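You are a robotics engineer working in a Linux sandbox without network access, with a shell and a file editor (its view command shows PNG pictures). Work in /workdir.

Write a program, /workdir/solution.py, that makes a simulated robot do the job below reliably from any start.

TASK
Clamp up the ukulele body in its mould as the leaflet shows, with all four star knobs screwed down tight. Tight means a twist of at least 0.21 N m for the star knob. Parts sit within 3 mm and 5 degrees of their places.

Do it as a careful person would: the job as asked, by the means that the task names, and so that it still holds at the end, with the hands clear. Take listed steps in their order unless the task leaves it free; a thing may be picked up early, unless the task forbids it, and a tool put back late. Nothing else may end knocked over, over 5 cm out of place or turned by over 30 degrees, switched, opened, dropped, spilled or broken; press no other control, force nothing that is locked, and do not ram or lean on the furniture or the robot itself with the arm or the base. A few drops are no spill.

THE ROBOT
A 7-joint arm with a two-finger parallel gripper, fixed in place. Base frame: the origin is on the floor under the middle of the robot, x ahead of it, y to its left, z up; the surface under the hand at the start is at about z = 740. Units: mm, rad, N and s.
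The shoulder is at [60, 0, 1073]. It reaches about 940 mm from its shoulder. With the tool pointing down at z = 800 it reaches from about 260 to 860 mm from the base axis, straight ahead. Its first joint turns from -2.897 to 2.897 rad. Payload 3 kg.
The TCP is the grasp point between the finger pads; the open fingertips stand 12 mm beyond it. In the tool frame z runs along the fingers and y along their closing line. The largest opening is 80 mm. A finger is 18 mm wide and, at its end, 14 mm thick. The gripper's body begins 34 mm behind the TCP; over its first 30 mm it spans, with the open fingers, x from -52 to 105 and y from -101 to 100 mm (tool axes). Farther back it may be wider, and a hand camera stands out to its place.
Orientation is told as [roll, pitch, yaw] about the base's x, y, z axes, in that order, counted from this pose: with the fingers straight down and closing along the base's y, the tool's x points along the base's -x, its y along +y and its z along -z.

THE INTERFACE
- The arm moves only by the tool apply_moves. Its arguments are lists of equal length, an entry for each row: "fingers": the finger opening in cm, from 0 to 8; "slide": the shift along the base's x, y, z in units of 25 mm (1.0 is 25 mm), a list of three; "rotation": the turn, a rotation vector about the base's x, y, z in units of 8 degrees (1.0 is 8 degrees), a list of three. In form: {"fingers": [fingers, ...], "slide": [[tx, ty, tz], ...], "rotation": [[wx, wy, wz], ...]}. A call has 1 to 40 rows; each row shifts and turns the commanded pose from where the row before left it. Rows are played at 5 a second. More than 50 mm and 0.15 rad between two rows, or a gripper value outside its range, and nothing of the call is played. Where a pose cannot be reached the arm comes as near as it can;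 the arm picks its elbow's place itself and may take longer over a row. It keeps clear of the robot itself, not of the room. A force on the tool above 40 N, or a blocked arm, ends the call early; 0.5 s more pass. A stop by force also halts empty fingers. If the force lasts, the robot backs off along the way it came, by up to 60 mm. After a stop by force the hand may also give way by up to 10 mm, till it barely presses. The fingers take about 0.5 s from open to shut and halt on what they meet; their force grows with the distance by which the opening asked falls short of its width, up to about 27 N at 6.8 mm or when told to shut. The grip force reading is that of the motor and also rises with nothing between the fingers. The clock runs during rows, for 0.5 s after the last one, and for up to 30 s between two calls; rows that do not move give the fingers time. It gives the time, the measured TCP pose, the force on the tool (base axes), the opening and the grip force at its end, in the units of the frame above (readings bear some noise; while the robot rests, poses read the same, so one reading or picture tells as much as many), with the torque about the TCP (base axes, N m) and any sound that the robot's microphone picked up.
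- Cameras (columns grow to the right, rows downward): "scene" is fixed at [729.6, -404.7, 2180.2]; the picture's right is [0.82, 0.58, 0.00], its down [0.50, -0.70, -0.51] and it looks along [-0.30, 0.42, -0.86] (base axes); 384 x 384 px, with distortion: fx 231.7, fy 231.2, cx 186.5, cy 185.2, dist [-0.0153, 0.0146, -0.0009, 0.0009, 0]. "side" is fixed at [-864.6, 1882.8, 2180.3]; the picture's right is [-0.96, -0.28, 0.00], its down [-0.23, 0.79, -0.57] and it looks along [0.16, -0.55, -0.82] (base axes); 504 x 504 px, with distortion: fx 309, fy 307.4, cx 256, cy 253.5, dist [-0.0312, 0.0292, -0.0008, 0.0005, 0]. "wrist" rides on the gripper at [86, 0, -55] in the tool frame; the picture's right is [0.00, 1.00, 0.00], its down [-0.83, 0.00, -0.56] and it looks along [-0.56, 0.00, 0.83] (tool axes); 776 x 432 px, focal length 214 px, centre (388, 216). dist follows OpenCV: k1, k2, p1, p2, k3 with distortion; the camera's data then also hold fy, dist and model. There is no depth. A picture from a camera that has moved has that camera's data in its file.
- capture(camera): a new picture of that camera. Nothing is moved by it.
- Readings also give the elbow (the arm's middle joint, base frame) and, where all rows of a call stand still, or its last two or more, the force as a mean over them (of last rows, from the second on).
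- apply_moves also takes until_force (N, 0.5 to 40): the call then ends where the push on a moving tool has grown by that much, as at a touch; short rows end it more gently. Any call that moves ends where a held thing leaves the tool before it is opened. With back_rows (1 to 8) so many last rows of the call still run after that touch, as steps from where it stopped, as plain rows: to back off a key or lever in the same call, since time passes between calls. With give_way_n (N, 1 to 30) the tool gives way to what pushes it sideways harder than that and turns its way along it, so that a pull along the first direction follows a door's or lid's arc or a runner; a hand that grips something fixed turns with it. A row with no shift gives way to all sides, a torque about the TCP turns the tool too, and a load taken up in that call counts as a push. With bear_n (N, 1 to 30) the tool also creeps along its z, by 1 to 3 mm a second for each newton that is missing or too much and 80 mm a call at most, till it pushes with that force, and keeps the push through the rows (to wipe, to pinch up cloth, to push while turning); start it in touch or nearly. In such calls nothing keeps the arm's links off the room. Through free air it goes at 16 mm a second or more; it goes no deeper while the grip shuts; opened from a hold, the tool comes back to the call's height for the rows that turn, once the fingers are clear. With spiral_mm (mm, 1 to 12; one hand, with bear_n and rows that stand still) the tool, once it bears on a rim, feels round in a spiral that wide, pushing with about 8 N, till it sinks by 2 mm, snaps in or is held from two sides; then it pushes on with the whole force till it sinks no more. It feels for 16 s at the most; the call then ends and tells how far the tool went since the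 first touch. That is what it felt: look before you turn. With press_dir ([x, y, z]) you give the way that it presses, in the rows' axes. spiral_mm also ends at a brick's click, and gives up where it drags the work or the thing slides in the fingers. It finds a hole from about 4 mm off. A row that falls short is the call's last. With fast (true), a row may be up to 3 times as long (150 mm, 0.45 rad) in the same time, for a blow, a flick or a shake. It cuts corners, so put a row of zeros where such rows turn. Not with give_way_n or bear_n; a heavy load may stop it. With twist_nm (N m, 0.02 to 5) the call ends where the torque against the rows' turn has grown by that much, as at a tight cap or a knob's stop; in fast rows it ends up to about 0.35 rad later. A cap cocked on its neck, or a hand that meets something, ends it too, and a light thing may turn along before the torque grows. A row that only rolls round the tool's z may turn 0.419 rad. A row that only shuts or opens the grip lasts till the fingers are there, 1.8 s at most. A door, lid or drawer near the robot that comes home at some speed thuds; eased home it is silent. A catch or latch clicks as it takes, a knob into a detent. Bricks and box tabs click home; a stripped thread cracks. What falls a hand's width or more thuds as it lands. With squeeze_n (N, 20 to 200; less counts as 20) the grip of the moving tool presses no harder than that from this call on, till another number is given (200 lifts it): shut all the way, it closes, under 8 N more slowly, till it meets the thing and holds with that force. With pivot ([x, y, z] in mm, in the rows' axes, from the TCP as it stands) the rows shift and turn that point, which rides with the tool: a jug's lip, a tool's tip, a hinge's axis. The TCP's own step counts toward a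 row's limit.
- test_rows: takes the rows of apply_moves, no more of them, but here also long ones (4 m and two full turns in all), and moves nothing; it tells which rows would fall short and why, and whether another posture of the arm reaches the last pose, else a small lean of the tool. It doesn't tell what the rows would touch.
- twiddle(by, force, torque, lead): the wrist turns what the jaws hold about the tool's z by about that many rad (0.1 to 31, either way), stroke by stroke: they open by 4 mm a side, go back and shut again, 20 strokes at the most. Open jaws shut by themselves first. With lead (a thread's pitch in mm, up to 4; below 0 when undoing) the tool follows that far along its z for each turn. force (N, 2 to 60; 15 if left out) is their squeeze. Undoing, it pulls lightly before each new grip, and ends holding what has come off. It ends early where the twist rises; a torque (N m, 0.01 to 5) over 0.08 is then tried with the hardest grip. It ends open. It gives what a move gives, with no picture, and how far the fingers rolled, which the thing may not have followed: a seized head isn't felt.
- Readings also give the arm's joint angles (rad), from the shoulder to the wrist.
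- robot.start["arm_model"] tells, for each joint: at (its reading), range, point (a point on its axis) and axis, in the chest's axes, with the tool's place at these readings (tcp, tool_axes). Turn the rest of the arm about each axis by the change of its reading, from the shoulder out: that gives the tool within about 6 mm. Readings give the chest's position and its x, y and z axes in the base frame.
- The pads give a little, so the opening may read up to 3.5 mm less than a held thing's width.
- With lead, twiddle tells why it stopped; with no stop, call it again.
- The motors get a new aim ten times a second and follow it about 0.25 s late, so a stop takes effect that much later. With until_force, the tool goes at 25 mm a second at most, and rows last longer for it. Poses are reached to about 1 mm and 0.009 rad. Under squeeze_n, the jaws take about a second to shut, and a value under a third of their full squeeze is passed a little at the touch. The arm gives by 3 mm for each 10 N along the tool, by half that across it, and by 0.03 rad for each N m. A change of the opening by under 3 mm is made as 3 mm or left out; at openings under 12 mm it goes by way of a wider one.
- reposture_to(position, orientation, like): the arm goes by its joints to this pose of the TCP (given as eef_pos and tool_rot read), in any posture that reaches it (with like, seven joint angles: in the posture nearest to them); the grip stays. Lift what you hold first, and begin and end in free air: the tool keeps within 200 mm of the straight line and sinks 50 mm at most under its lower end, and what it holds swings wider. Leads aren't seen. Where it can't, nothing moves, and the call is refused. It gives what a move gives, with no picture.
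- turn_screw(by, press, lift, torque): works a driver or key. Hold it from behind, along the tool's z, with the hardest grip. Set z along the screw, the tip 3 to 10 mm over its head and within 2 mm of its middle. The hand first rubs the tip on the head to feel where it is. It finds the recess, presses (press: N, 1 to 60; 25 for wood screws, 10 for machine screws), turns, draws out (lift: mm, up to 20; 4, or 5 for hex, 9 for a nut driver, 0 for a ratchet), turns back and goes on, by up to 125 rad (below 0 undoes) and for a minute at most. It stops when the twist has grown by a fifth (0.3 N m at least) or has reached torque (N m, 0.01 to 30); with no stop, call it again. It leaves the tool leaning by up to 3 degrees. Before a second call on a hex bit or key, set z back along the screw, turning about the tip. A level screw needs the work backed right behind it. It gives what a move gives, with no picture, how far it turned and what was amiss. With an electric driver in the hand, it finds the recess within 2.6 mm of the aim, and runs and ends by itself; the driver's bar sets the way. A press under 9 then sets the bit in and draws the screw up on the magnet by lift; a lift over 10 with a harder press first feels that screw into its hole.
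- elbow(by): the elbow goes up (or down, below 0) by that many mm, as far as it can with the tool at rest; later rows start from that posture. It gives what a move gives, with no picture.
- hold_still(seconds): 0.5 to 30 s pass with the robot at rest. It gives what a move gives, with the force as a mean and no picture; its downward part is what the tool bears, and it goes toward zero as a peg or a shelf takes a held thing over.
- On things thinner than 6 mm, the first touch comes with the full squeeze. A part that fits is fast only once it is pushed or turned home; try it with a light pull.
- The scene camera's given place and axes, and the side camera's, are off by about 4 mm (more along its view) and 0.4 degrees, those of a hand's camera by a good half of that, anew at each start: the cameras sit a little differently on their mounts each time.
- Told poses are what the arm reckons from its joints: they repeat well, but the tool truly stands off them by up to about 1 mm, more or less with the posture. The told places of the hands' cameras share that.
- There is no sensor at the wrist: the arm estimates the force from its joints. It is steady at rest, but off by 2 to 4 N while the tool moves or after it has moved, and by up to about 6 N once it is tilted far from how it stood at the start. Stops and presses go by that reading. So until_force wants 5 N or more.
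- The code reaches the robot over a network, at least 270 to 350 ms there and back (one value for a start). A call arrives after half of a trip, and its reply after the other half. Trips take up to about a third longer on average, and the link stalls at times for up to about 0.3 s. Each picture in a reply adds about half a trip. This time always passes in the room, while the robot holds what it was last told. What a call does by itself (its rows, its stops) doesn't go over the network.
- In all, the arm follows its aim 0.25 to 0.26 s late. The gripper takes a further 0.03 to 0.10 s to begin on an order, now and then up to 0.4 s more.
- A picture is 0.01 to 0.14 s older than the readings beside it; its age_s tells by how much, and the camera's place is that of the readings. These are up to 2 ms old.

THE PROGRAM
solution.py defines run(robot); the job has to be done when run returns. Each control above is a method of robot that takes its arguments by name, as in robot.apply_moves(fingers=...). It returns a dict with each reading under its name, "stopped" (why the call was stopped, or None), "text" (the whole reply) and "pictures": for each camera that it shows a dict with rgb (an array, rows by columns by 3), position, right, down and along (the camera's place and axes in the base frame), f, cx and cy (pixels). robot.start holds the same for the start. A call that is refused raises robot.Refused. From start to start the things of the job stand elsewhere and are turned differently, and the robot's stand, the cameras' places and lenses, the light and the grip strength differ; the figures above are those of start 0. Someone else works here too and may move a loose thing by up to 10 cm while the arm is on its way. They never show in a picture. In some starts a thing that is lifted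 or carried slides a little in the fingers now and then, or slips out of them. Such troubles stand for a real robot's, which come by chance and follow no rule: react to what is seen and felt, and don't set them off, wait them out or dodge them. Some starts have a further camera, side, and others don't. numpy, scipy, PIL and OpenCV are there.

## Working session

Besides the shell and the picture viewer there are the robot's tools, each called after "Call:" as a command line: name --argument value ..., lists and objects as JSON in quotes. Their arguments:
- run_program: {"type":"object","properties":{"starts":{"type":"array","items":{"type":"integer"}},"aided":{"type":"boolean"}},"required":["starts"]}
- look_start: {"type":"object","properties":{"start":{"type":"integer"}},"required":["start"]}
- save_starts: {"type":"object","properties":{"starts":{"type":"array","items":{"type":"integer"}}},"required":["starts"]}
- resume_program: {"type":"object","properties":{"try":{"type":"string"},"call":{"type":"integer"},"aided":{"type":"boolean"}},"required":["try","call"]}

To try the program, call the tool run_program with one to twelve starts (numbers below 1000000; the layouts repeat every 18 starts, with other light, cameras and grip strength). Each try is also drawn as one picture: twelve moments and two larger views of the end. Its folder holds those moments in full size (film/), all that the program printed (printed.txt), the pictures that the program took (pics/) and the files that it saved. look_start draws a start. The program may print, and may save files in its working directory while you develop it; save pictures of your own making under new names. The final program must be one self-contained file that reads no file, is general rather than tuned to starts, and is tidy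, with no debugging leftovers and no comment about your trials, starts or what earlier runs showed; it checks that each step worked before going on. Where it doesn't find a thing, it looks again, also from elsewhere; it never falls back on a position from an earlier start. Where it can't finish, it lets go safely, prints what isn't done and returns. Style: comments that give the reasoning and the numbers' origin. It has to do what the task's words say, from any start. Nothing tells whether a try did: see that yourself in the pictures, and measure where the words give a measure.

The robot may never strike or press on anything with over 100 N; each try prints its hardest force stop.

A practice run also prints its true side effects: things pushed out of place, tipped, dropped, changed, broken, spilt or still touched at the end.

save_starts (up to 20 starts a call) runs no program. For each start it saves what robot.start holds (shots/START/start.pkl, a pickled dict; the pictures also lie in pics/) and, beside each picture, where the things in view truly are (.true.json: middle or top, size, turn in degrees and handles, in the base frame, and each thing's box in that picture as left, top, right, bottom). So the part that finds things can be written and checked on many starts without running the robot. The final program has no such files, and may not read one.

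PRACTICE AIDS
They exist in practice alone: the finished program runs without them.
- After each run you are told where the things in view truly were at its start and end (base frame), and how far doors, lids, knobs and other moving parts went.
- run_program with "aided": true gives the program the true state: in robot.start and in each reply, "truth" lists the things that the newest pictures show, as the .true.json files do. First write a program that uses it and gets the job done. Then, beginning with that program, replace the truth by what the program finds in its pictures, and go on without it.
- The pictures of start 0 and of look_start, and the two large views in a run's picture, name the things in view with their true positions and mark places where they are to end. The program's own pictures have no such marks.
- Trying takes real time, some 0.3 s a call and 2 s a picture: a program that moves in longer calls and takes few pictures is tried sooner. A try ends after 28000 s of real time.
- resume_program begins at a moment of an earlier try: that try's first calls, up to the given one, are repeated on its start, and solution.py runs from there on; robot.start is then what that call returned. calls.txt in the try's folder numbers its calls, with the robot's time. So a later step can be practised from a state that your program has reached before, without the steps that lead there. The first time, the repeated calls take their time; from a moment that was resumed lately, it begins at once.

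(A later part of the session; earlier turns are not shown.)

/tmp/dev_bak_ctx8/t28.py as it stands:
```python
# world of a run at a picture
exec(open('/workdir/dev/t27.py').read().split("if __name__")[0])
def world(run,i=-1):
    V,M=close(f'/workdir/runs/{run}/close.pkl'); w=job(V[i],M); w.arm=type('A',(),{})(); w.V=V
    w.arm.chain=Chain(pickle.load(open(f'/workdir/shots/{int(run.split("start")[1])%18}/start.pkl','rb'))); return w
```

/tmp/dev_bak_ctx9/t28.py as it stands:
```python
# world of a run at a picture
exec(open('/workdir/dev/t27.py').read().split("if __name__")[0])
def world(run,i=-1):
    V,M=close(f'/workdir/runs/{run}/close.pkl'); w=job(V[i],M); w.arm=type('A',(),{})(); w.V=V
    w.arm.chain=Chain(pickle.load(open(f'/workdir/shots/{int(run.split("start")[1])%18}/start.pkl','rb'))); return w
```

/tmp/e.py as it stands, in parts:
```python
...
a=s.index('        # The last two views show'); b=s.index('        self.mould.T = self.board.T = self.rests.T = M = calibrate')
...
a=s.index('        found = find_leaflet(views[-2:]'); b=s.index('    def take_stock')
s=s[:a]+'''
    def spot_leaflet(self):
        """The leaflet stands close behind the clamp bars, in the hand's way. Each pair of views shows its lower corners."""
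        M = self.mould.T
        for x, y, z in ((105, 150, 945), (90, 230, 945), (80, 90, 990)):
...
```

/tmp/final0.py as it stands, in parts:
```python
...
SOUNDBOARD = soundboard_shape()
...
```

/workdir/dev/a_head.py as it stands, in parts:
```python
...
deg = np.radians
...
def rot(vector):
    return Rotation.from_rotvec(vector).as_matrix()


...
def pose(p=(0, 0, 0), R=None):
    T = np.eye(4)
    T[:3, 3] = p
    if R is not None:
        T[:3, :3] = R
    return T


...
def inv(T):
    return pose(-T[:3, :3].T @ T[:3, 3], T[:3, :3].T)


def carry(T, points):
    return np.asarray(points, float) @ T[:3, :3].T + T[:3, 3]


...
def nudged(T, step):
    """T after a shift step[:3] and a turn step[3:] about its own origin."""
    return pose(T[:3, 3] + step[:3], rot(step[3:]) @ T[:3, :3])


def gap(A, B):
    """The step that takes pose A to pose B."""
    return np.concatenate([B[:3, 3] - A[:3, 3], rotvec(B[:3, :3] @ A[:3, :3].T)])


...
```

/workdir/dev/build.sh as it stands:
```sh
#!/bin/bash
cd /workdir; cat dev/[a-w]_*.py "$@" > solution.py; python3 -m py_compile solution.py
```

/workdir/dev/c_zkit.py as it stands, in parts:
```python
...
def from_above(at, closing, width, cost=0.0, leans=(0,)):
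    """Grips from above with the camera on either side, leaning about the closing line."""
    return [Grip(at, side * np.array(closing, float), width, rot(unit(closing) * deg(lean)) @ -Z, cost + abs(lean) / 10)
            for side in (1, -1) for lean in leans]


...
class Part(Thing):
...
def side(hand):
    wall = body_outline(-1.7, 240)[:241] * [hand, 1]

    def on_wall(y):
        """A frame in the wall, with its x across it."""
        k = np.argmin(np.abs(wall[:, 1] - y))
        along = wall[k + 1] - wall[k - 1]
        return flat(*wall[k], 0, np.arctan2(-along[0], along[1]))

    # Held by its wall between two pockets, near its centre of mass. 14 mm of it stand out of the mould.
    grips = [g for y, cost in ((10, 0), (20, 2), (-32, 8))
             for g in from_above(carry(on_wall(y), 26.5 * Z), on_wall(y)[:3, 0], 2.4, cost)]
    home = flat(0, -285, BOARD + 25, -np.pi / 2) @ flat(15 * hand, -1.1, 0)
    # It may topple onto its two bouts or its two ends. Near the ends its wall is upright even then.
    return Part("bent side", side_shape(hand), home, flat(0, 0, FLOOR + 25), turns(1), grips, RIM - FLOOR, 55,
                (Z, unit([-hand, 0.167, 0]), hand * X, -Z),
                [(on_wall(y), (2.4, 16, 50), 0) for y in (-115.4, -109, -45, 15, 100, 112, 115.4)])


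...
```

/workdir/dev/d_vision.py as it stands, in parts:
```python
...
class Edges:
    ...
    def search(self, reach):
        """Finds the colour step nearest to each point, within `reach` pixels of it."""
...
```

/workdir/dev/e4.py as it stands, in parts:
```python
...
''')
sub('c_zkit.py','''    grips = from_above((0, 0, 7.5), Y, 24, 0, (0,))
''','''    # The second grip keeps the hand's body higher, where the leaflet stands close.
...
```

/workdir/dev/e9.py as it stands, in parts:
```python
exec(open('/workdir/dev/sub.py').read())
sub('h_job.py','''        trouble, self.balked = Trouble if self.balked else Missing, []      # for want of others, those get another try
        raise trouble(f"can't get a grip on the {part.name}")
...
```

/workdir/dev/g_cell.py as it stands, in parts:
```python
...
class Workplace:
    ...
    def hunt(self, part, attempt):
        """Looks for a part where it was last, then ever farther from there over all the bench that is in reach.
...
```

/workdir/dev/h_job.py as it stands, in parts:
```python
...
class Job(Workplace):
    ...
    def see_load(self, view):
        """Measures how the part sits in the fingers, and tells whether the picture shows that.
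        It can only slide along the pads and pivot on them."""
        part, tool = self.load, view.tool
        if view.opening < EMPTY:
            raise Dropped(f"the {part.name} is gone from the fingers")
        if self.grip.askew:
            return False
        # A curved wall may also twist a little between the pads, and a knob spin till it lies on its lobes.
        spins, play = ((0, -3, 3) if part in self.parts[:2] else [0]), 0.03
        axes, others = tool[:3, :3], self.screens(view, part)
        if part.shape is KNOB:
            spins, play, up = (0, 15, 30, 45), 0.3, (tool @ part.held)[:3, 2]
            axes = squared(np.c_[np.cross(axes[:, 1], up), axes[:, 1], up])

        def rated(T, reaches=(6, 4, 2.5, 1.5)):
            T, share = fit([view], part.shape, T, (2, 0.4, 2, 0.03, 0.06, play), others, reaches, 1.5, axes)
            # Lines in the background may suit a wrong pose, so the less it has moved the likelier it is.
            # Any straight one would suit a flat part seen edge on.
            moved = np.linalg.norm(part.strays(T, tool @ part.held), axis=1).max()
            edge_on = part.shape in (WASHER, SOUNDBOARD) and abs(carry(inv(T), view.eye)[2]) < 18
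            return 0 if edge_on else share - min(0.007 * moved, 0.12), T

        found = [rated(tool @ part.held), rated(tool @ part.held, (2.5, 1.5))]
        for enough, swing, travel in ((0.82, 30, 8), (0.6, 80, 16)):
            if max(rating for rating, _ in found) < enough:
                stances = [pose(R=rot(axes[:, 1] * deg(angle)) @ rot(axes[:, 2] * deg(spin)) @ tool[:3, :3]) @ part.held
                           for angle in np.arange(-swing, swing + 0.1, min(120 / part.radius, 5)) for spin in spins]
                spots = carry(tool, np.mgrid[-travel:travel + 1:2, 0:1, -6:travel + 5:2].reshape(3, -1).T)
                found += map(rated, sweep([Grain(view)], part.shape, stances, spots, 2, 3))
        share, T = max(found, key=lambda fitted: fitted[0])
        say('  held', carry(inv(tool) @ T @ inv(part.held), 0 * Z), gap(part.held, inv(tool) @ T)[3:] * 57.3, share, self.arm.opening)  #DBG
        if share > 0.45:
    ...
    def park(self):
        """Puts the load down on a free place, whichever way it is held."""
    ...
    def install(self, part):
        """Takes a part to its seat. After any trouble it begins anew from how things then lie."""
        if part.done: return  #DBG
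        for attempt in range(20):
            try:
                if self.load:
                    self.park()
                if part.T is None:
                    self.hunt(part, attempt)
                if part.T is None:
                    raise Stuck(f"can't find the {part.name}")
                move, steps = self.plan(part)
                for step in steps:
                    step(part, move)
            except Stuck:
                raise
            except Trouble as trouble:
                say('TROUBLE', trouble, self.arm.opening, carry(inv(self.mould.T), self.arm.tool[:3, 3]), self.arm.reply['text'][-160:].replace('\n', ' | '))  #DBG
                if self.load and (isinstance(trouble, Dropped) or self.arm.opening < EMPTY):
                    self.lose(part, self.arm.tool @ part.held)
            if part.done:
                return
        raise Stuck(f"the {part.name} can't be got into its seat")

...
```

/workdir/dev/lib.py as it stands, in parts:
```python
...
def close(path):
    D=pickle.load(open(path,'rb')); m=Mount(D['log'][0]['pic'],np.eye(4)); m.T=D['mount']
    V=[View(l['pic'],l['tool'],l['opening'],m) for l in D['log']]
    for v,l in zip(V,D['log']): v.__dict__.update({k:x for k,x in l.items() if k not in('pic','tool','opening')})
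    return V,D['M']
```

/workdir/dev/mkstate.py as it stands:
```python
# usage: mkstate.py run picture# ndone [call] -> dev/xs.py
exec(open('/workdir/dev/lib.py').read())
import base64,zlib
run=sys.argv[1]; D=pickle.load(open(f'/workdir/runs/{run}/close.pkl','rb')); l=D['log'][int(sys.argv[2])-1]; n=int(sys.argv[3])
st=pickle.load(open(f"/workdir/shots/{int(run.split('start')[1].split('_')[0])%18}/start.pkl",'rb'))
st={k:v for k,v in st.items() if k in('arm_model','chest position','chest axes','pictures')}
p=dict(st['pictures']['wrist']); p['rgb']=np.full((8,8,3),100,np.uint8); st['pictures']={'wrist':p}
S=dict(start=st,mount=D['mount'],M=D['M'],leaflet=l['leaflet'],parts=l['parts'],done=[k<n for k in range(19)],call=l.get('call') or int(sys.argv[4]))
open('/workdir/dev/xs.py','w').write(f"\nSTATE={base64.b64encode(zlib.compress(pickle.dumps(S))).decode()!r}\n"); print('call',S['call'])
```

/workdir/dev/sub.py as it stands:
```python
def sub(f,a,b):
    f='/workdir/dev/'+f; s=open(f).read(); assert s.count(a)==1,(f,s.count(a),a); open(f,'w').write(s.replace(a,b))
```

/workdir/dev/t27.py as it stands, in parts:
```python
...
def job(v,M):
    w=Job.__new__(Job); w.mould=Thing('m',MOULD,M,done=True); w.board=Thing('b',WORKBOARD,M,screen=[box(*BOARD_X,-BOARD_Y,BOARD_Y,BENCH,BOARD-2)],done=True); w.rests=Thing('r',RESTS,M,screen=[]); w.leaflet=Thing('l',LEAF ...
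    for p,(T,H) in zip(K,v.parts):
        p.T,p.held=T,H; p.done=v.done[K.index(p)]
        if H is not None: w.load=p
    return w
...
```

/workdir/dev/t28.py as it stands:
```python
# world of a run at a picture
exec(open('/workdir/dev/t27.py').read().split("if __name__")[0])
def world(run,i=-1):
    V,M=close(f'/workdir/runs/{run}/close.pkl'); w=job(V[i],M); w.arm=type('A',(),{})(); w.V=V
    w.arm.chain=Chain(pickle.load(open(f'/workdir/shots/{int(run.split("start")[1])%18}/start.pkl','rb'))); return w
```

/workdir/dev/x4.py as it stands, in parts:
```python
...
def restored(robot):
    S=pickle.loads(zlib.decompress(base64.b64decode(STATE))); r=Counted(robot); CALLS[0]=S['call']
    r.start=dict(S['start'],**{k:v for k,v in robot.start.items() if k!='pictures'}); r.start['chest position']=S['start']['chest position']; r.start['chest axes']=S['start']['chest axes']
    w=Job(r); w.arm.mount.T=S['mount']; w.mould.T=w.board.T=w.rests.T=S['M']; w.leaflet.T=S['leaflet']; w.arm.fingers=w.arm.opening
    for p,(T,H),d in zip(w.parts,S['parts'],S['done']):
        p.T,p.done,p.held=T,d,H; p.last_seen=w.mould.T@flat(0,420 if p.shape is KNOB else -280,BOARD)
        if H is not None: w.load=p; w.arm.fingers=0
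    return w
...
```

```bash
cd /workdir && for r in runs/042_* runs/036_* runs/035_*; do echo "$r"; awk '/plan bent side/{n++} n>0&&/ held /{if(prev!~/mould|enter|down/ || 1) print} /== bent side/{m++; if(m==2) exit} {prev=$0}' $r/log.txt | sed 's/\[\([0-9]*\) c[0-9]* [0-9]*s\] */\1 /' | cut -c1-75 | head -5 | paste - - - - - | cut -c1-330; done | paste - - | sed 's/runs\///; s/held//g; s/  */ /g'
```

```text
042_start103	24 [-0.55 0.18 0.34] [ 0.14 -0. 1.65] 0.86 2.0	25 [-0.06 -0.03 0.15] [-0. 0.12 0.04] 0.84 2.0	28 [-0.02 -0.01 -0.62] [-0.31 0.39 -1.39] 0.88 2.0	29 [-0. -0.05 0.2 ] [ 0.26 0.27 -0.11] 0.78 2.0	
042_start121	26 [-2.74 0.5 2.74] [-0.64 -0.27 0.92] 0.64 2.1	27 [-0.05 0.11 0.06] [-0.06 0.47 -0.06] 0.68 2.1	28 [ 0.54 -0.41 -2.49] [ 0.48 11.16 0.48] 0.8 2.1	29 [ 0.01 0.07 -0.02] [ 0.35 -0.04 -0.05] 0.92 2.1	32 [-1.71 -0.17 1.72] [ 0.56 -0.13 -1.16] 0.71 2.1
042_start13	24 [ 0.35 0.14 -0.78] [ 0.11 -0.01 1.6 ] 0.81 2.0	25 [-0.09 -0.02 0.2 ] [0.12 0.48 0.2 ] 0.83 2.0	28 [ 0.29 -0.27 -0.1 ] [-0.21 -0.01 -1.16] 0.76 2.0	29 [-0.24 0.19 0.26] [-0. 0.48 -0.37] 0.68 2.0	
042_start31	22 [-3.36 0.78 2.78] [-0.74 -0.5 0.86] 0.63 1.9	23 [ 0.5 -0.01 -0.53] [-0.07 0.38 0.19] 0.63 1.9	24 [ 0.69 -0.34 -2.48] [ 0.76 10.38 0.33] 0.84 1.9	25 [-0.02 0. 0.02] [-0.05 -0. 0.02] 0.96 1.9	28 [ 0.19 0.29 -0.57] [-0.06 0.06 -1.43] 0.93 1.9
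042_start49	22 [-2.7 0.73 2.22] [-0.69 -0.6 0.93] 0.61 2.0	23 [ 2.44 -0.26 -2.46] [0.82 0.39 0.51] 0.9 2.0	24 [-0.01 -0.01 -0.01] [-0.07 0.01 0.09] 0.93 2.0	27 [-0.21 0.18 6.36] [-0.07 -2.26 -1.5 ] 0.83 1.6	28 [ 0.03 -0.07 0.12] [0.03 0.11 0.16] 0.81 1.6
042_start85	22 [-2.73 0.83 2.75] [-0.56 -0.32 0.81] 0.62 1.9	23 [ 0.5 -0.07 -0.39] [-0.34 0.56 0.23] 0.7 1.9	24 [-0.02 0.08 -0.03] [ 0.28 0.02 -0.02] 0.68 1.9	25 [ 1.02 -0.32 -1.85] [ 0.36 8.98 -0.57] 0.59 1.9	26 [-0.11 -0.14 -0.52] [-0.33 0.31 0.76] 0.95 1.9
036_start58	20 [-0.78 0.46 -0.33] [0.05 0.17 1.55] 0.89 2.0	21 [-0.02 0.03 0.06] [0.09 0.07 0.03] 0.92 2.0	24 [-0.18 0.13 0.4 ] [ 0.06 0.12 -1.06] 0.81 2.0	25 [-0.18 0.24 0.11] [-0.01 0.24 -0.34] 0.81 2.0	
036_start59	22 [0.28 0.23 0.37] [ 0.17 -0.43 1.57] 0.83 1.9	23 [-0.15 0.03 0.2 ] [0.91 1.01 0.09] 0.86 1.9	24 [-0.02 -0.11 0.05] [-0.93 0.08 0.03] 0.87 1.9	27 [ 0.26 -0.02 0.16] [-0.28 -0.45 -1.52] 0.85 1.9	28 [-0.04 -0.04 0.2 ] [-0.01 0.24 -0.04] 0.7 1.9
036_start60	20 [-0.13 0.26 -0.67] [0.02 0.06 1.48] 0.92 1.8	21 [-0.01 -0.03 0.05] [-0. 0.02 0. ] 0.95 1.8	24 [ 0.63 -0.11 -0.37] [ 0.05 -0.24 -1.18] 0.86 1.8	25 [-0.16 0.22 0.04] [ 0.02 0.19 -0.3 ] 0.83 1.8	
036_start61	22 [-0.28 0.12 -0.07] [-0.01 0.12 1.51] 0.9 1.8	23 [-0.02 -0. 0.07] [0.07 0.04 0.02] 0.91 1.8	30 [-0.19 -0.3 0.06] [ 0.02 0.14 -1.05] 0.86 1.8	31 [-0.19 0.26 0.08] [-0.23 0.18 -0.29] 0.8 1.8	
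036_start62	20 [ 0.92 0.17 -1.1 ] [-0.03 0.9 1.79] 0.68 1.9	21 [-0.69 0.11 0.67] [ 0.24 -0.28 -0.23] 0.84 1.9	24 [0.21 0.17 0.25] [-0.14 -0.26 -1.52] 0.88 1.9	25 [-0.03 -0.04 0.12] [ 0.05 0.21 -0.03] 0.76 1.9	
036_start63	20 [ 0.09 0.22 -0.66] [0.11 0.24 1.56] 0.9 1.7	21 [ 0. -0.01 0.08] [-0.06 0.04 -0.04] 0.92 1.7	24 [-0.16 -0.2 0.02] [ 0.01 -0.32 -1.11] 0.84 1.7	25 [-0.17 0.24 0.06] [ 0.05 0.26 -0.33] 0.84 1.7	
036_start66	20 [ 1.42 0.28 -0.74] [0.05 0.11 1.58] 0.83 1.8	21 [-0.17 0.04 0.22] [0.07 0.03 0.01] 0.89 1.8	24 [-0.08 -0.06 -0.08] [ 0.03 0.14 -1.18] 0.8 1.8	25 [-0.2 0.16 0.18] [-0.04 0.33 -0.29] 0.74 1.8	
036_start67	25 [-0.59 0.25 -0.07] [0.08 0.39 1.52] 0.88 1.7	26 [-0.03 -0.01 0.08] [0.03 0.07 0.03] 0.9 1.7	29 [ 0.65 0.06 -0.62] [-0.19 -0.11 -1.49] 0.88 1.7	30 [-0.06 -0.01 0.19] [ 0.02 0.26 -0.07] 0.8 1.7	
036_start68	20 [-0.08 0.21 -0.71] [ 0.04 -0. 1.55] 0.88 1.7	21 [-0.18 -0.02 0.19] [-0.04 -0.01 -0.01] 0.92 1.7	24 [ 0.01 -0.08 -0.61] [ 0.03 0.03 -1.2 ] 0.86 1.7	25 [-0.11 0.13 0.05] [-0.02 0.15 -0.2 ] 0.8 1.7	
036_start71	24 [ 0.15 0.17 -0.36] [0.06 0.38 1.68] 0.89 1.8	25 [-0.31 0.05 0.31] [ 0.01 -0.04 -0.1 ] 0.91 1.8	28 [0.05 0.05 0.15] [-0.02 0.22 -1.37] 0.92 1.8	29 [-0.01 -0.01 0.03] [ 0.01 0.08 -0.01] 0.8 1.8	
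035_start42	18 [-0.23 0.2 -0.07] [0.05 0.1 1.65] 0.89 1.9	19 [-0.01 0.02 0.06] [0.08 0.04 0.01] 0.93 1.9	22 [ 0.27 -0.17 -0.15] [-0. -0.18 -1.01] 0.87 1.9	23 [-0.17 0.2 0.08] [-0.19 0.27 -0.2 ] 0.77 1.9	
035_start44	32 [ 0.26 0.32 -0.21] [ 0.08 -0.08 1.53] 0.91 1.7	33 [-0.02 0.02 0.05] [0.02 0.06 0.05] 0.89 1.7	36 [ 1.45 -0.01 6.17] [-0.25 -9.66 -1.31] 0.76 1.3	37 [-0.2 0.25 0.06] [ 0.47 0.36 -0.1 ] 0.85 1.3	
035_start45	18 [-0.33 0.16 5.8 ] [ 0.06 -2.28 1.4 ] 0.82 1.5	19 [ 0. -0.01 0.01] [ 0.01 -0.03 -0.02] 0.92 1.5	22 [ 0.28 -0.14 0.24] [-0.05 -0.38 -1.41] 0.91 1.8	23 [-0.05 0.12 0.01] [ 0.31 0.17 -0.21] 0.8 1.8	
035_start46	20 [-0.21 0.28 -0.35] [0.05 0.23 1.58] 0.91 1.8	21 [-0.03 -0.03 0.06] [0.01 0.13 0.02] 0.93 1.8	24 [-0.17 -0.12 -0.14] [ 0.01 -0.41 -1.09] 0.86 1.8	25 [-0.1 0.16 0.08] [ 0.12 0.23 -0.19] 0.78 1.8	
035_start47	28 [ 0.05 0.14 -0.03] [0.05 0.22 1.6 ] 0.87 1.9	29 [-0.04 -0.06 0.08] [-0. 0.1 0.09] 0.93 1.9	32 [ 0.01 -0.05 -0.41] [-0.18 0.03 -1.43] 0.91 1.9	33 [-0.04 -0.01 0.11] [-0.03 0.32 -0.01] 0.82 1.9	
035_start49	20 [-0.41 0.55 -0.54] [ 0.05 -0.12 1.53] 0.9 2.0	21 [-0.01 0.01 0.02] [-0.04 0. 0.12] 0.95 2.0	24 [0.29 0.42 0.47] [-0.02 -0.18 -1.43] 0.92 2.0	25 [ 0.03 -0.06 0.04] [0.16 0.1 0.08] 0.81 2.0	
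035_start50	17 STOP apply_moves stopped in row 4: the thing left the tool; the com	17 TROUBLE a part slipped from the fingers 0.0 [ 11.98 -337.16 923.3 ] 73	22 [-0.1 0.03 -0.67] [-0.02 -0.01 1.48] 0.88 1.9	23 [-0.02 -0.04 0.05] [0.01 0.01 0.04] 0.93 1.9	26 [ 0.21 -0.37 -0.45] [-0.02 -0.02 -1.15] 0.82 1.9
035_start51	18 [ 0.24 0.39 -0.76] [0.14 0.1 1.57] 0.88 1.8	19 [-0.03 -0.07 0.12] [-0.05 0.06 0.02] 0.9 1.8	22 [-0.05 0.17 5.19] [-0.06 -2.47 -1.47] 0.83 1.4	23 [0. 0.01 0.12] [0.2 0.13 0.08] 0.74 1.4	
035_start52	20 [ 0.06 0.12 -0.65] [0.07 0.21 1.66] 0.85 1.6	21 [-0.3 0.03 0.33] [ 0.08 -0.04 -0.08] 0.92 1.6	24 [ 0.35 -0.01 -0.21] [-0.09 0.1 -1.42] 0.92 1.6	25 [-0.04 -0.01 0.14] [-0.05 0.14 -0.04] 0.76 1.6	
035_start53	22 [-1.02 0.08 0.35] [-0.07 -0.3 1.35] 0.77 2.0	23 [ 0.6 -0. -0.49] [0.92 0.75 0.12] 0.9 2.0	24 [-0.03 -0.06 0.02] [-0.79 0.04 0.09] 0.87 2.0	27 [-0.29 -0.16 -0.03] [-0.14 -0.02 -1.44] 0.89 2.0	28 [-0.03 -0.03 0.12] [-0.07 0.15 -0.06] 0.76 2.0
```

```bash
cd /workdir && cat dev/t27.py | head -30; cat > dev/t62.py <<'P'
exec(open("/workdir/dev/t28.py").read())
say=lambda *a:None
runs=sorted(glob.glob('/workdir/runs/04[2]_*')+glob.glob('/workdir/runs/036_*')+glob.glob('/workdir/runs/035_*'))
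for r in runs:
    run=os.path.basename(r); V,M=close(r+'/close.pkl'); out=[]
    for k in (0,1):
        i=next((i for i,v in enumerate(V) if v.parts[k][1] is not None),None)
        if i is None: continue
        res=[]
        for tw in (0,1.4):
            w=job(V[i],M); w.arm=type('A',(),{'opening':2})(); p=w.parts[k]; w.load=p; w.grip=p.grips[0]
            H0=V[i].parts[k][1]; p.held=pose(R=rot(Z*deg(tw*(1 if k==0 else -1))))@H0
            def say(*a): res.append(a)
            w.see_load(V[i]); a=res.pop()
            res.append(f"{carry(p.held@inv(H0),0*Z).round(1)} {(gap(H0,p.held)[3:]*57.3).round(1)} {a[3]:.2f}")
        print(run,k,' | '.join(res),flush=True)
P
time python3 dev/t62.py 2>&1 | sed 's/  */ /g'
```

```text
# all in-hand pictures: prior fit vs best alternative
exec(open('/workdir/dev/lib.py').read())
cv2.setNumThreads(1)
def job(v,M):
    w=Job.__new__(Job); w.mould=Thing('m',MOULD,M,done=True); w.board=Thing('b',WORKBOARD,M,screen=[box(*BOARD_X,-BOARD_Y,BOARD_Y,BENCH,BOARD-2)],done=True); w.rests=Thing('r',RESTS,M,screen=[]); w.leaflet=Thing('l',LEAFLET,v.leaflet); w.parts=K; w.load=None; w.balked=[]
    for p,(T,H) in zip(K,v.parts):
        p.T,p.held=T,H; p.done=v.done[K.index(p)]
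        if H is not None: w.load=p
    return w
K=kit()
if __name__=='__main__':
  for run in sys.argv[1:]:
    V,M=close(f'/workdir/runs/{run}/close.pkl')
    for i,v in enumerate(V):
        w=job(v,M); part=w.load
        if part is None or part.shape is KNOB: continue
        tool=v.tool; others=w.screens(v,part); T0=tool@part.held
        rated=lambda T: fit([v],part.shape,T,(2,.4,2,.03,.06,.03),others,(6,4,2.5,1.5),1.5,tool[:3,:3])
        T,s=rated(T0); s0=borne_out([v],part.shape,T0,others,1.5)
        if s>=.85: continue
        stances=[pose(R=tool[:3,:3]@rot(Y*deg(a)))@part.held for a in np.arange(-30,30.1,min(120/part.radius,5))]
        spots=carry(tool,[(x,0,z) for x in range(-8,9,2) for z in range(-6,13,2)])
        G,g=max(map(rated,sweep([Grain(v,[])],part.shape,stances,spots,2,3)),key=lambda f:f[1])
        d=lambda T: np.linalg.norm(Job.strays(part,T,T0),axis=1).max()
        n=lambda T: len(Edges(v,part.shape,T,others,1.5).pixels)
        print(run[:3],run[9:],i+1,part.name[:7],f'prior {s0:.2f} fit {s:.2f} d{d(T):.1f} n{n(T)} | alt {g:.2f} d{d(G):.1f} n{n(G)}','<<<' if g-.03>s else '')
035_start42 0 [-0.2 0.2 -0.1] [0. 0.1 1.7] 0.89 | [-0.2 0.2 -0.1] [0.1 0.1 1.7] 0.91
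035_start42 1 [ 0.3 -0.2 -0.2] [-0. -0.2 -1. ] 0.87 | [ 0.1 0.1 -0.2] [-0.1 -0.1 -1.3] 0.94
035_start44 0 [ 0.3 0.3 -0.2] [ 0.1 -0.1 1.5] 0.91 | [ 0.3 0.3 -0.2] [ 0.1 -0.1 1.5] 0.93
035_start44 1 [ 1.4 -0. 6.2] [-0.2 -9.7 -1.3] 0.76 | [0.1 0. 7.5] [ 0.2 -9.7 -1.4] 0.68
035_start45 0 [-0.3 0.2 5.8] [ 0.1 -2.3 1.4] 0.82 | [-0.3 0.1 5.8] [ 0.1 -2.3 1.4] 0.82
035_start45 1 [ 0.3 -0.1 0.2] [-0. -0.4 -1.4] 0.91 | [ 0.2 -0. 0.2] [-0.1 -0.3 -1.6] 0.95
035_start46 0 [-0.2 0.3 -0.4] [0. 0.2 1.6] 0.91 | [-0.2 0.3 -0.3] [0. 0.2 1.6] 0.94
035_start46 1 [-0.2 -0.1 -0.1] [ 0. -0.4 -1.1] 0.86 | [-0.3 0.1 -0.1] [-0.1 -0.3 -1.4] 0.97
035_start47 0 [ 0. 0.1 -0. ] [0.1 0.2 1.6] 0.87 | [ 0. 0.1 -0. ] [0.1 0.2 1.6] 0.89
035_start47 1 [ 0. -0.1 -0.4] [-0.2 0. -1.4] 0.91 | [ 0. -0. -0.4] [-0.2 0. -1.4] 0.93
035_start49 0 [-0.4 0.6 -0.5] [ 0.1 -0.1 1.5] 0.90 | [-0.4 0.5 -0.5] [ 0.1 -0.1 1.5] 0.93
035_start49 1 [0.3 0.4 0.5] [-0. -0.2 -1.4] 0.92 | [0.3 0.4 0.5] [-0. -0.2 -1.4] 0.94
035_start50 0 [-0.1 0. -0.7] [-0. -0. 1.5] 0.88 | [-0.1 0. -0.7] [-0. -0. 1.5] 0.91
035_start50 1 [ 0.2 -0.4 -0.5] [-0. -0. -1.1] 0.82 | [ 0. -0.1 -0.4] [-0.2 0.1 -1.5] 0.95
035_start51 0 [ 0.2 0.4 -0.8] [0.1 0.1 1.6] 0.88 | [ 0.2 0.4 -0.7] [0.1 0.1 1.6] 0.90
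035_start51 1 [-0.1 0.2 5.2] [-0.1 -2.5 -1.5] 0.83 | [-0.1 0.2 5.2] [-0.1 -2.5 -1.5] 0.84
035_start52 0 [ 0.1 0.1 -0.7] [0.1 0.2 1.7] 0.85 | [-0.2 0.2 -0.4] [0.1 0.1 1.6] 0.93
035_start52 1 [ 0.3 -0. -0.2] [-0.1 0.1 -1.4] 0.92 | [ 0.3 -0. -0.2] [-0.1 0.1 -1.4] 0.94
035_start53 0 [-1. 0.1 0.3] [-0.1 -0.3 1.3] 0.77 | [-0.3 -0. -0.2] [-0. -0.1 1.5] 0.92
035_start53 1 [-0.3 -0.2 -0. ] [-0.1 -0. -1.4] 0.89 | [-0.3 -0.2 -0. ] [-0.1 -0. -1.5] 0.92
036_start58 0 [-0.8 0.5 -0.3] [0.1 0.2 1.5] 0.89 | [-0.8 0.5 -0.3] [0. 0.2 1.6] 0.91
036_start58 1 [-0.2 0.1 0.4] [ 0.1 0.1 -1.1] 0.81 | [-0.3 0.3 0.4] [-0.1 0.2 -1.4] 0.93
036_start59 0 [0.3 0.2 0.4] [ 0.2 -0.4 1.6] 0.83 | [0.3 0.2 0.4] [ 0.2 -0.4 1.6] 0.85
036_start59 1 [ 0.3 -0. 0.2] [-0.3 -0.5 -1.5] 0.85 | [ 0.3 -0. 0.1] [-0.3 -0.4 -1.5] 0.88
036_start60 0 [-0.1 0.3 -0.7] [0. 0.1 1.5] 0.92 | [-0.1 0.2 -0.7] [0. 0.1 1.5] 0.94
036_start60 1 [ 0.6 -0.1 -0.4] [ 0. -0.2 -1.2] 0.86 | [ 0.5 0.1 -0.4] [-0.1 -0.1 -1.5] 0.95
036_start61 0 [-0.3 0.1 -0.1] [-0. 0.1 1.5] 0.90 | [-0.3 0.1 -0.1] [-0. 0.1 1.5] 0.92
036_start61 1 [-0.2 -0.3 0.1] [ 0. 0.1 -1. ] 0.86 | [-0.4 -0. 0. ] [-0.1 0.2 -1.4] 0.94
036_start62 0 [ 0.9 0.2 -1.1] [-0. 0.9 1.8] 0.68 | [ 0.3 0.3 -0.6] [0.2 0.5 1.5] 0.89
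036_start62 1 [0.2 0.2 0.2] [-0.1 -0.3 -1.5] 0.88 | [0.2 0.2 0.2] [-0.1 -0.3 -1.5] 0.89
036_start63 0 [ 0.1 0.2 -0.7] [0.1 0.2 1.6] 0.90 | [ 0.1 0.2 -0.6] [0.1 0.2 1.6] 0.93
036_start63 1 [-0.2 -0.2 0. ] [ 0. -0.3 -1.1] 0.84 | [-0.3 0. 0. ] [-0.1 -0.2 -1.4] 0.95
036_start66 0 [ 1.4 0.3 -0.7] [0.1 0.1 1.6] 0.83 | [ 1.3 0.3 -0.6] [0.1 0.1 1.5] 0.90
036_start66 1 [-0.1 -0.1 -0.1] [ 0. 0.1 -1.2] 0.80 | [-0.3 0.1 -0. ] [-0.1 0.2 -1.5] 0.89
036_start67 0 [-0.6 0.2 -0.1] [0.1 0.4 1.5] 0.88 | [-0.6 0.2 -0.1] [0.1 0.4 1.5] 0.90
036_start67 1 [ 0.6 0.1 -0.6] [-0.2 -0.1 -1.5] 0.88 | [ 0.6 0.1 -0.6] [-0.2 -0.1 -1.5] 0.92
036_start68 0 [-0.1 0.2 -0.7] [ 0. -0. 1.6] 0.88 | [-0.2 0.2 -0.6] [ 0. -0. 1.5] 0.94
036_start68 1 [ 0. -0.1 -0.6] [ 0. 0. -1.2] 0.86 | [-0.1 0.1 -0.6] [-0. 0.1 -1.4] 0.93
036_start71 0 [ 0.1 0.2 -0.4] [0.1 0.4 1.7] 0.89 | [-0.2 0.2 -0.1] [0.1 0.3 1.6] 0.95
036_start71 1 [0. 0.1 0.2] [-0. 0.2 -1.4] 0.92 | [0. 0.1 0.1] [-0. 0.2 -1.4] 0.94
042_start103 0 [-0.6 0.2 0.3] [ 0.1 -0. 1.6] 0.86 | [-0.5 0.2 0.3] [0.1 0. 1.7] 0.89
042_start103 1 [-0. -0. -0.6] [-0.3 0.4 -1.4] 0.88 | [-0. -0. -0.6] [-0.3 0.4 -1.4] 0.89
042_start121 0 [-2.7 0.5 2.7] [-0.6 -0.3 0.9] 0.64 | [-0.3 0.2 0.4] [0. 0. 1.5] 0.91
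042_start121 1 [-1.7 -0.2 1.7] [ 0.6 -0.1 -1.2] 0.71 | [ 0.3 0.1 -0.2] [-0.1 0. -1.5] 0.93
042_start13 0 [ 0.4 0.1 -0.8] [ 0.1 -0. 1.6] 0.81 | [ 0.4 0.1 -0.8] [ 0.1 -0. 1.6] 0.85
042_start13 1 [ 0.3 -0.3 -0.1] [-0.2 -0. -1.2] 0.76 | [ 0.1 -0.1 -0.1] [-0.4 0.1 -1.5] 0.86
042_start31 0 [-3.4 0.8 2.8] [-0.7 -0.5 0.9] 0.63 | [-0.4 0.4 -0. ] [ 0.1 -0.1 1.5] 0.93
042_start31 1 [ 0.2 0.3 -0.6] [-0.1 0.1 -1.4] 0.93 | [ 0.2 0.3 -0.6] [-0.1 0.1 -1.4] 0.95
042_start49 0 [-2.7 0.7 2.2] [-0.7 -0.6 0.9] 0.61 | [-0.2 0.4 -0.2] [ 0.1 -0.3 1.5] 0.91
042_start49 1 [-0.2 0.2 6.4] [-0.1 -2.3 -1.5] 0.83 | [-0.2 0.2 6.3] [-0.1 -2.3 -1.5] 0.82
042_start85 0 [-2.7 0.8 2.7] [-0.6 -0.3 0.8] 0.62 | [0.1 0.4 0. ] [0.1 0.2 1.5] 0.91
042_start85 1 [0.1 0.1 0.1] [ 0.1 0.2 -1.1] 0.86 | [-0.1 0.3 0.1] [-0. 0.4 -1.5] 0.94
real	1m59.668s
user	1m48.254s
sys	0m6.469s
```

```bash
cd /workdir && python3 - <<'P'
import re,glob,numpy as np,collections
D=collections.defaultdict(list); E=collections.defaultdict(list)
for r in sorted(glob.glob('runs/03[2-6]_*/log.txt')+glob.glob('runs/042_*/log.txt')):
    name=None; first=False; n=0
    for l in open(r):
        m=re.search(r'plan (.*?) stops (\S+) cost .*? grip (\[.*?\]) (\[.*?\])',l)
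        if m: name=m.group(1); st=m.group(2); g=m.group(3)+m.group(4); first=True; n=0
        m=re.search(r'  held (\[.*?\]) (\[.*?\]) (\S+)',l)
        if m and first and st=='0':
            v=[float(x) for x in (m.group(1)+m.group(2)).replace('[',' ').replace(']',' ').split()]+[float(m.group(3))]
            key=name+(' '+re.sub(' +',' ',g) if name in('soundboard','bent side') else '')
            D[key].append(v); first=False
        if '  enter ' in l: n+=1
        if '] == ' in l: E[name].append(n)
np.set_printoptions(precision=2,suppress=True,linewidth=200)
for k,v in D.items():
    v=np.array(v); print(f'{k[:58]:58}',len(v),np.median(v,0),'iqr',np.subtract(*np.percentile(v,[84,16],axis=0))/2)
for k,v in E.items(): print(k,np.bincount(v))
P
```

```text
bent side [63.8 9.69 26.5 ][-0.82 0.57 -0. ]               36 [-0.17  0.23 -0.38  0.05  0.07  1.53  0.88] iqr [0.57 0.19 0.93 0.08 0.27 0.17 0.08]
bent side [-63.8 9.69 26.5 ][-0.82 -0.57 -0. ]             55 [ 0.01 -0.08  0.02 -0.02 -0.04 -1.23  0.85] iqr [0.31 0.15 1.56 0.11 0.49 0.21 0.07]
neck block                                                 35 [ 0.36  0.26 -0.47 -0.1  -0.18 -0.14  0.93] iqr [0.61 0.14 0.58 0.29 0.36 0.42 0.02]
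tail block                                                 35 [-0.29  0.13  0.07 -0.02  0.45  0.07  0.94] iqr [0.59 0.14 0.64 0.38 0.52 0.42 0.01]
waist spreader                                             31 [ 0.18  0.14 -0.43  0.02  0.   -0.02  0.96] iqr [0.39 0.18 0.41 0.32 0.18 0.18 0.01]
long brace                                                 29 [-0.03  0.23  0.47  0.29 -0.56  0.06  0.95] iqr [0.35 0.15 0.43 0.18 0.42 0.08 0.01]
short brace                                                29 [-0.32  0.17 -0.13  0.24 -0.53  0.06  0.9 ] iqr [0.38 0.12 0.46 0.41 0.25 0.09 0.04]
medium brace                                               29 [ 0.28  0.19 -0.13  0.31 -1.05  0.06  0.93] iqr [1.13 0.15 0.84 0.24 0.53 0.08 0.02]
soundboard [ 36.54 -36.03 10.5 ][-0.98 -0.21 -0. ]         12 [-0.66  0.61  0.12 -0.48  0.12 -1.54  0.85] iqr [0.57 0.19 0.23 0.37 0.9  0.75 0.03]
clamp bar                                                  60 [-0.03  0.17 -0.01  0.23  0.46 -0.03  0.93] iqr [0.42 0.15 0.48 0.33 0.18 0.14 0.02]
washer                                                     114 [ 0.09  0.17 -0.35 -0.01 -0.73 -0.03  0.85] iqr [0.47 0.17 0.47 1.05 0.58 0.07 0.03]
star knob                                                  105 [ 0.17  0.17  0.3   0.11 -0.39 -0.04  0.82] iqr [0.57 0.13 0.53 0.26 0.47 0.45 0.05]
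soundboard [-36.54 -36.03 10.5 ][-0.98 0.21 0. ]           18 [-0.09 -0.24  0.25  0.59 -0.1   0.76  0.88] iqr [0.37 0.16 0.22 0.33 0.22 0.69 0.02]
bent side [ 0 64  4  2  0  1]
neck block [ 0 34  1]
tail block [ 0 33  2]
waist spreader [ 0 31]
long brace [ 0 22  6  1]
short brace [ 0 16 10  2  1]
medium brace [ 0 15 11  1  0  0  0  2]
soundboard [ 0 18  7  1  2  1  1]
clamp bar [ 0 57  0  0  0  0  0  1]
washer [  0 102   3   3]
star knob [ 0 74 29  2]
```

```bash
cd /workdir && cp -r dev /tmp/dev_bak_ctx10 && cat > /tmp/e.py <<'P'
exec(open('dev/sub.py').read())
sub('c_zkit.py','''    # Held by its wall between two pockets, near its centre of mass. 14 mm of it stand out of the mould.
    grips = [g for y, cost in ((10, 0), (20, 2), (-32, 8))
             for g in from_above(carry(on_wall(y), 26.5 * Z), on_wall(y)[:3, 0], 2.4, cost)]
''','''    # Held by its wall between two pockets, near its centre of mass. 14 mm of it stand out of the mould.
    # Where the wall's bend changes sides, flat pads settle 1.5 degrees off its tangent.
    grips = [g for y, twist, cost in ((10, 1.5, 0), (20, 0, 2), (-32, 0, 8))
             for g in from_above(carry(on_wall(y), 26.5 * Z), rot(Z * deg(hand * twist)) @ on_wall(y)[:3, 0], 2.4, cost)]
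''')
sub('h_job.py','''        # A curved wall may also twist a little between the pads, and a knob spin till it lies on its lobes.
        spins, play = ((0, -3, 3) if part in self.parts[:2] else [0]), 0.03
''','''        # A curved edge may also twist a little between the pads, and a knob spin till it lies on its lobes.
        curved = part in self.parts[:2] or part.shape is SOUNDBOARD
        spins, play = ((0, -1.5, 1.5, -3, 3) if curved else [0]), 0.03
''')
sub('h_job.py','''        found = [rated(tool @ part.held), rated(tool @ part.held, (2.5, 1.5))]
''','''        found = [rated(tool @ part.held, (2.5, 1.5))]
        found += [rated(nudged(tool, np.r_[0, 0, 0, axes[:, 2] * deg(spin)]) @ part.held) for spin in spins]
''')
P
python3 /tmp/e.py; grep -n "def nudged" -A5 dev/a_head.py; cat > dev/t63.py <<'P'
exec(open("/workdir/dev/t28.py").read())
import importlib
old={}
src=open('/tmp/dev_bak_ctx10/h_job.py').read()
g=dict(globals()); exec(src,g); Old=g['Job']
runs=sorted(glob.glob('/workdir/runs/036_*')+glob.glob('/workdir/runs/035_*'))
for r in runs[int(sys.argv[1])::2]:
    run=os.path.basename(r); V,M=close(r+'/close.pkl'); out=[]
    for k in (8,15,17):
        i=next((i for i,v in enumerate(V) if v.parts[k][1] is not None),None)
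        if i is None: continue
        res=[]
        for f,G in ((Old.see_load,g),(Job.see_load,globals())):
            w=job(V[i],M); w.arm=type('A',(),{'opening':2})(); p=w.parts[k]; w.load=p; w.grip=p.grips[0]
            H0=V[i].parts[k][1]
            G['say']=lambda *a: res.append(a)
            f(w,V[i]); a=res.pop()
            res.append(f"{carry(p.held@inv(H0),0*Z).round(1)} {(gap(H0,p.held)[3:]*57.3).round(1)} {a[3]:.2f}")
        print(run,k,' | '.join(res) if res[0]!=res[1] else 'same '+res[0],flush=True)
P
(python3 dev/t63.py 0 > /tmp/o0 & python3 dev/t63.py 1 > /tmp/o1; wait; cat /tmp/o0 /tmp/o1) 2>&1 | sed 's/  */ /g' | sort -k2,2n | grep -v same; grep -c same /tmp/o0 /tmp/o1
```

```text
79:def nudged(T, step):
80-    """T after a shift step[:3] and a turn step[3:] about its own origin."""
81-    return pose(T[:3, 3] + step[:3], rot(step[3:]) @ T[:3, :3])
82-
83-
84-def gap(A, B):
035_start44 8 [-1.5 0.4 0.1] [-0.2 1.6 -3.1] 0.79 | [-1.6 0.4 0.1] [-0.1 1.6 -3.1] 0.79
035_start45 8 [ 0.3 -0.5 -0.5] [0.8 0.1 0. ] 0.90 | [ 0.5 -0.3 -0.4] [ 0.9 -0.1 -0.2] 0.87
035_start46 8 [ 0. -0.2 0.3] [ 0.6 -0.2 0.7] 0.90 | [ 0.1 -0.1 0.3] [ 0.6 -0.3 0.6] 0.91
035_start47 8 [-0.9 0. 0.4] [ 1. -0.7 2.5] 0.84 | [-1.1 -0. 0.5] [ 1. -0.5 2.7] 0.83
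035_start49 8 [-0.1 -0.1 0.4] [0.6 0.1 0.5] 0.90 | [-0. -0.1 0.4] [0.6 0. 0.4] 0.90
035_start51 8 [ 0.2 -0.2 0.1] [0.6 0.1 0.3] 0.90 | [ 0.3 -0.2 0. ] [0.6 0. 0.3] 0.90
035_start52 8 [0. 0.5 0.3] [-0.8 -0.1 -0.8] 0.87 | [0. 0.5 0.3] [-0.8 -0.2 -0.8] 0.87
035_start53 8 [-0.9 0.4 0.3] [-0.4 0.1 -1.7] 0.84 | [-0.9 0.4 0.3] [-0.4 0.1 -1.7] 0.85
036_start61 8 [-0.1 -0.4 0.2] [ 0.7 -0.1 0.6] 0.88 | [ 0.1 -0.3 0.1] [ 0.7 -0.2 0.5] 0.89
036_start63 8 [-0.1 -0.5 0.4] [ 0.1 -0. 0.6] 0.88 | [ 0.1 -0.4 0.4] [ 0.2 -0.1 0.5] 0.89
036_start71 8 [-0.3 0.5 0.6] [-0.4 0. -1.4] 0.89 | [-0.3 0.6 0.6] [-0.4 0. -1.5] 0.89
035_start51 15 [ 0.2 0.2 -0.1] [-0.2 0.9 -0.4] 0.75 | [-0.5 0.2 0.6] [-0.2 -0.3 -0.2] 0.75
035_start52 15 [ 0.3 0.1 -0.1] [ 1.1 0.3 -0.4] 0.86 | [ 0.3 0.1 -0.1] [ 0.9 0.3 -0.6] 0.87
036_start66 15 [-0.3 0.2 -0.2] [ 0.1 -0.5 0.5] 0.79 | [-0.3 0.2 -0.2] [ 0.1 -0.5 0.4] 0.79
035_start51 17 [-0.3 0.2 1. ] [ 0.3 -0.3 -0.1] 0.74 | [-0.3 0.2 1. ] [ 0.2 -0.3 -0.3] 0.74
036_start62 17 [ 0.7 0.2 -1.4] [-0.1 -1. -0.6] 0.73 | [ 0.6 0.4 -1.4] [-0.8 -1.4 -2.4] 0.74
/tmp/o0:22
/tmp/o1:14
```

```bash
cd /workdir && cat > /tmp/e.py <<'P'
exec(open('dev/sub.py').read())
sub('h_job.py','''                if self.load:
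                    self.park()
                if part.T is None:
                    self.hunt(part, attempt)
''','''                if self.load:
                    self.park()
                    if part is self.parts[1]:      # in catching, it may have levered the first side off the wall
                        self.parts[0].done = False
                        self.install(self.parts[0])
                if part.T is None:
                    self.hunt(part, attempt)
''')
sub('x4.py',"w.load=p; w.arm.fingers=0","w.load=p; w.arm.fingers=0; w.grip=p.grips[0]")
P
python3 /tmp/e.py; cat > dev/x12.py <<'P'


def main(w):
    for p in w.parts[:3]: w.install(p)
    print('done')
P
python3 dev/mkstate.py 042_start121 39 1 && dev/build.sh dev/x4.py dev/xs.py dev/x12.py; awk 'length>120 && !/#DBG/{print FILENAME": "FNR}' dev/[a-w]_*.py
```

```text
call 157
dev/c_zkit.py: 111
```

Call:
resume_program --try "042_start121" --call 157

```text
start 121: the program ran to its end; ended at 586 s after 70 calls; force stops 0; side effects: none; picture: runs/043_start121/film.png
truly, at the start (base frame, mm): bent side middle [627.0, -322.0, 778.0], turned 180.0 degrees; bent side middle [627.0, -208.0, 778.0], turned 180.0 degrees; neck block middle [785.0, -226.0, 778.0], turned -68.0 degrees; tail block middle [850.0, -128.0, 778.0], turned 120.0 degrees; waist spreader middle [894.0, -300.0, 749.0], turned -99.0 degrees; medium brace middle [775.0, -408.0, 766.0], turned -90.0 degrees; short brace middle [775.0, -325.0, 766.0], turned 0.0 degrees; long brace middle [595.0, -408.0, 766.0], turned -90.0 degrees; soundboard middle [660.0, 288.0, 768.0], turned 0.0 degrees; clamp bar middle [785.0, 20.0, 787.0], turned 0.0 degrees; clamp bar middle [837.0, 20.0, 787.0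], turned 0.0 degrees; thick washer middle [570.0, 402.0, 764.0], turned -90.0 degrees; thick washer middle [640.0, 402.0, 764.0], turned -90.0 degrees; thick washer middle [710.0, 402.0, 764.0], turned -90.0 degrees; thick washer middle [780.0, 402.0, 764.0], turned -90.0 degrees; star knob middle [489.0, 501.0, 749.0], turned -85.0 degrees
truly, at the end (base frame, mm): bent side middle [671.0, 21.0, 787.0], turned -90.0 degrees; bent side middle [586.0, 21.0, 787.0], turned -90.0 degrees; neck block middle [629.0, -79.0, 787.0], turned -89.0 degrees; tail block middle [850.0, -128.0, 778.0], turned 120.0 degrees; waist spreader middle [894.0, -300.0, 749.0], turned -99.0 degrees; medium brace middle [775.0, -408.0, 766.0], turned -90.0 degrees; short brace middle [775.0, -325.0, 766.0], turned 0.0 degrees; long brace middle [595.0, -408.0, 766.0], turned -90.0 degrees; soundboard middle [660.0, 288.0, 768.0], turned 0.0 degrees; clamp bar middle [785.0, 20.0, 787.0], turned 0.0 degrees; clamp bar middle [837.0, 20.0, 787.0], turned 0.0 degrees; star knob middle [489.0, 501.0, 749.0], turned -85.0 degrees; star knob middle [474.0, 478.0, 755.0], turned -112.0 degrees; star knob middle [552.0, 496.0, 749.0], turned -177.0 degrees; star knob middle [780.0, 498.0, 753.0], turned -11.0 degrees; body mould middle [628.0, 21.0, 800.0], turned -90.0 degrees
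done
```

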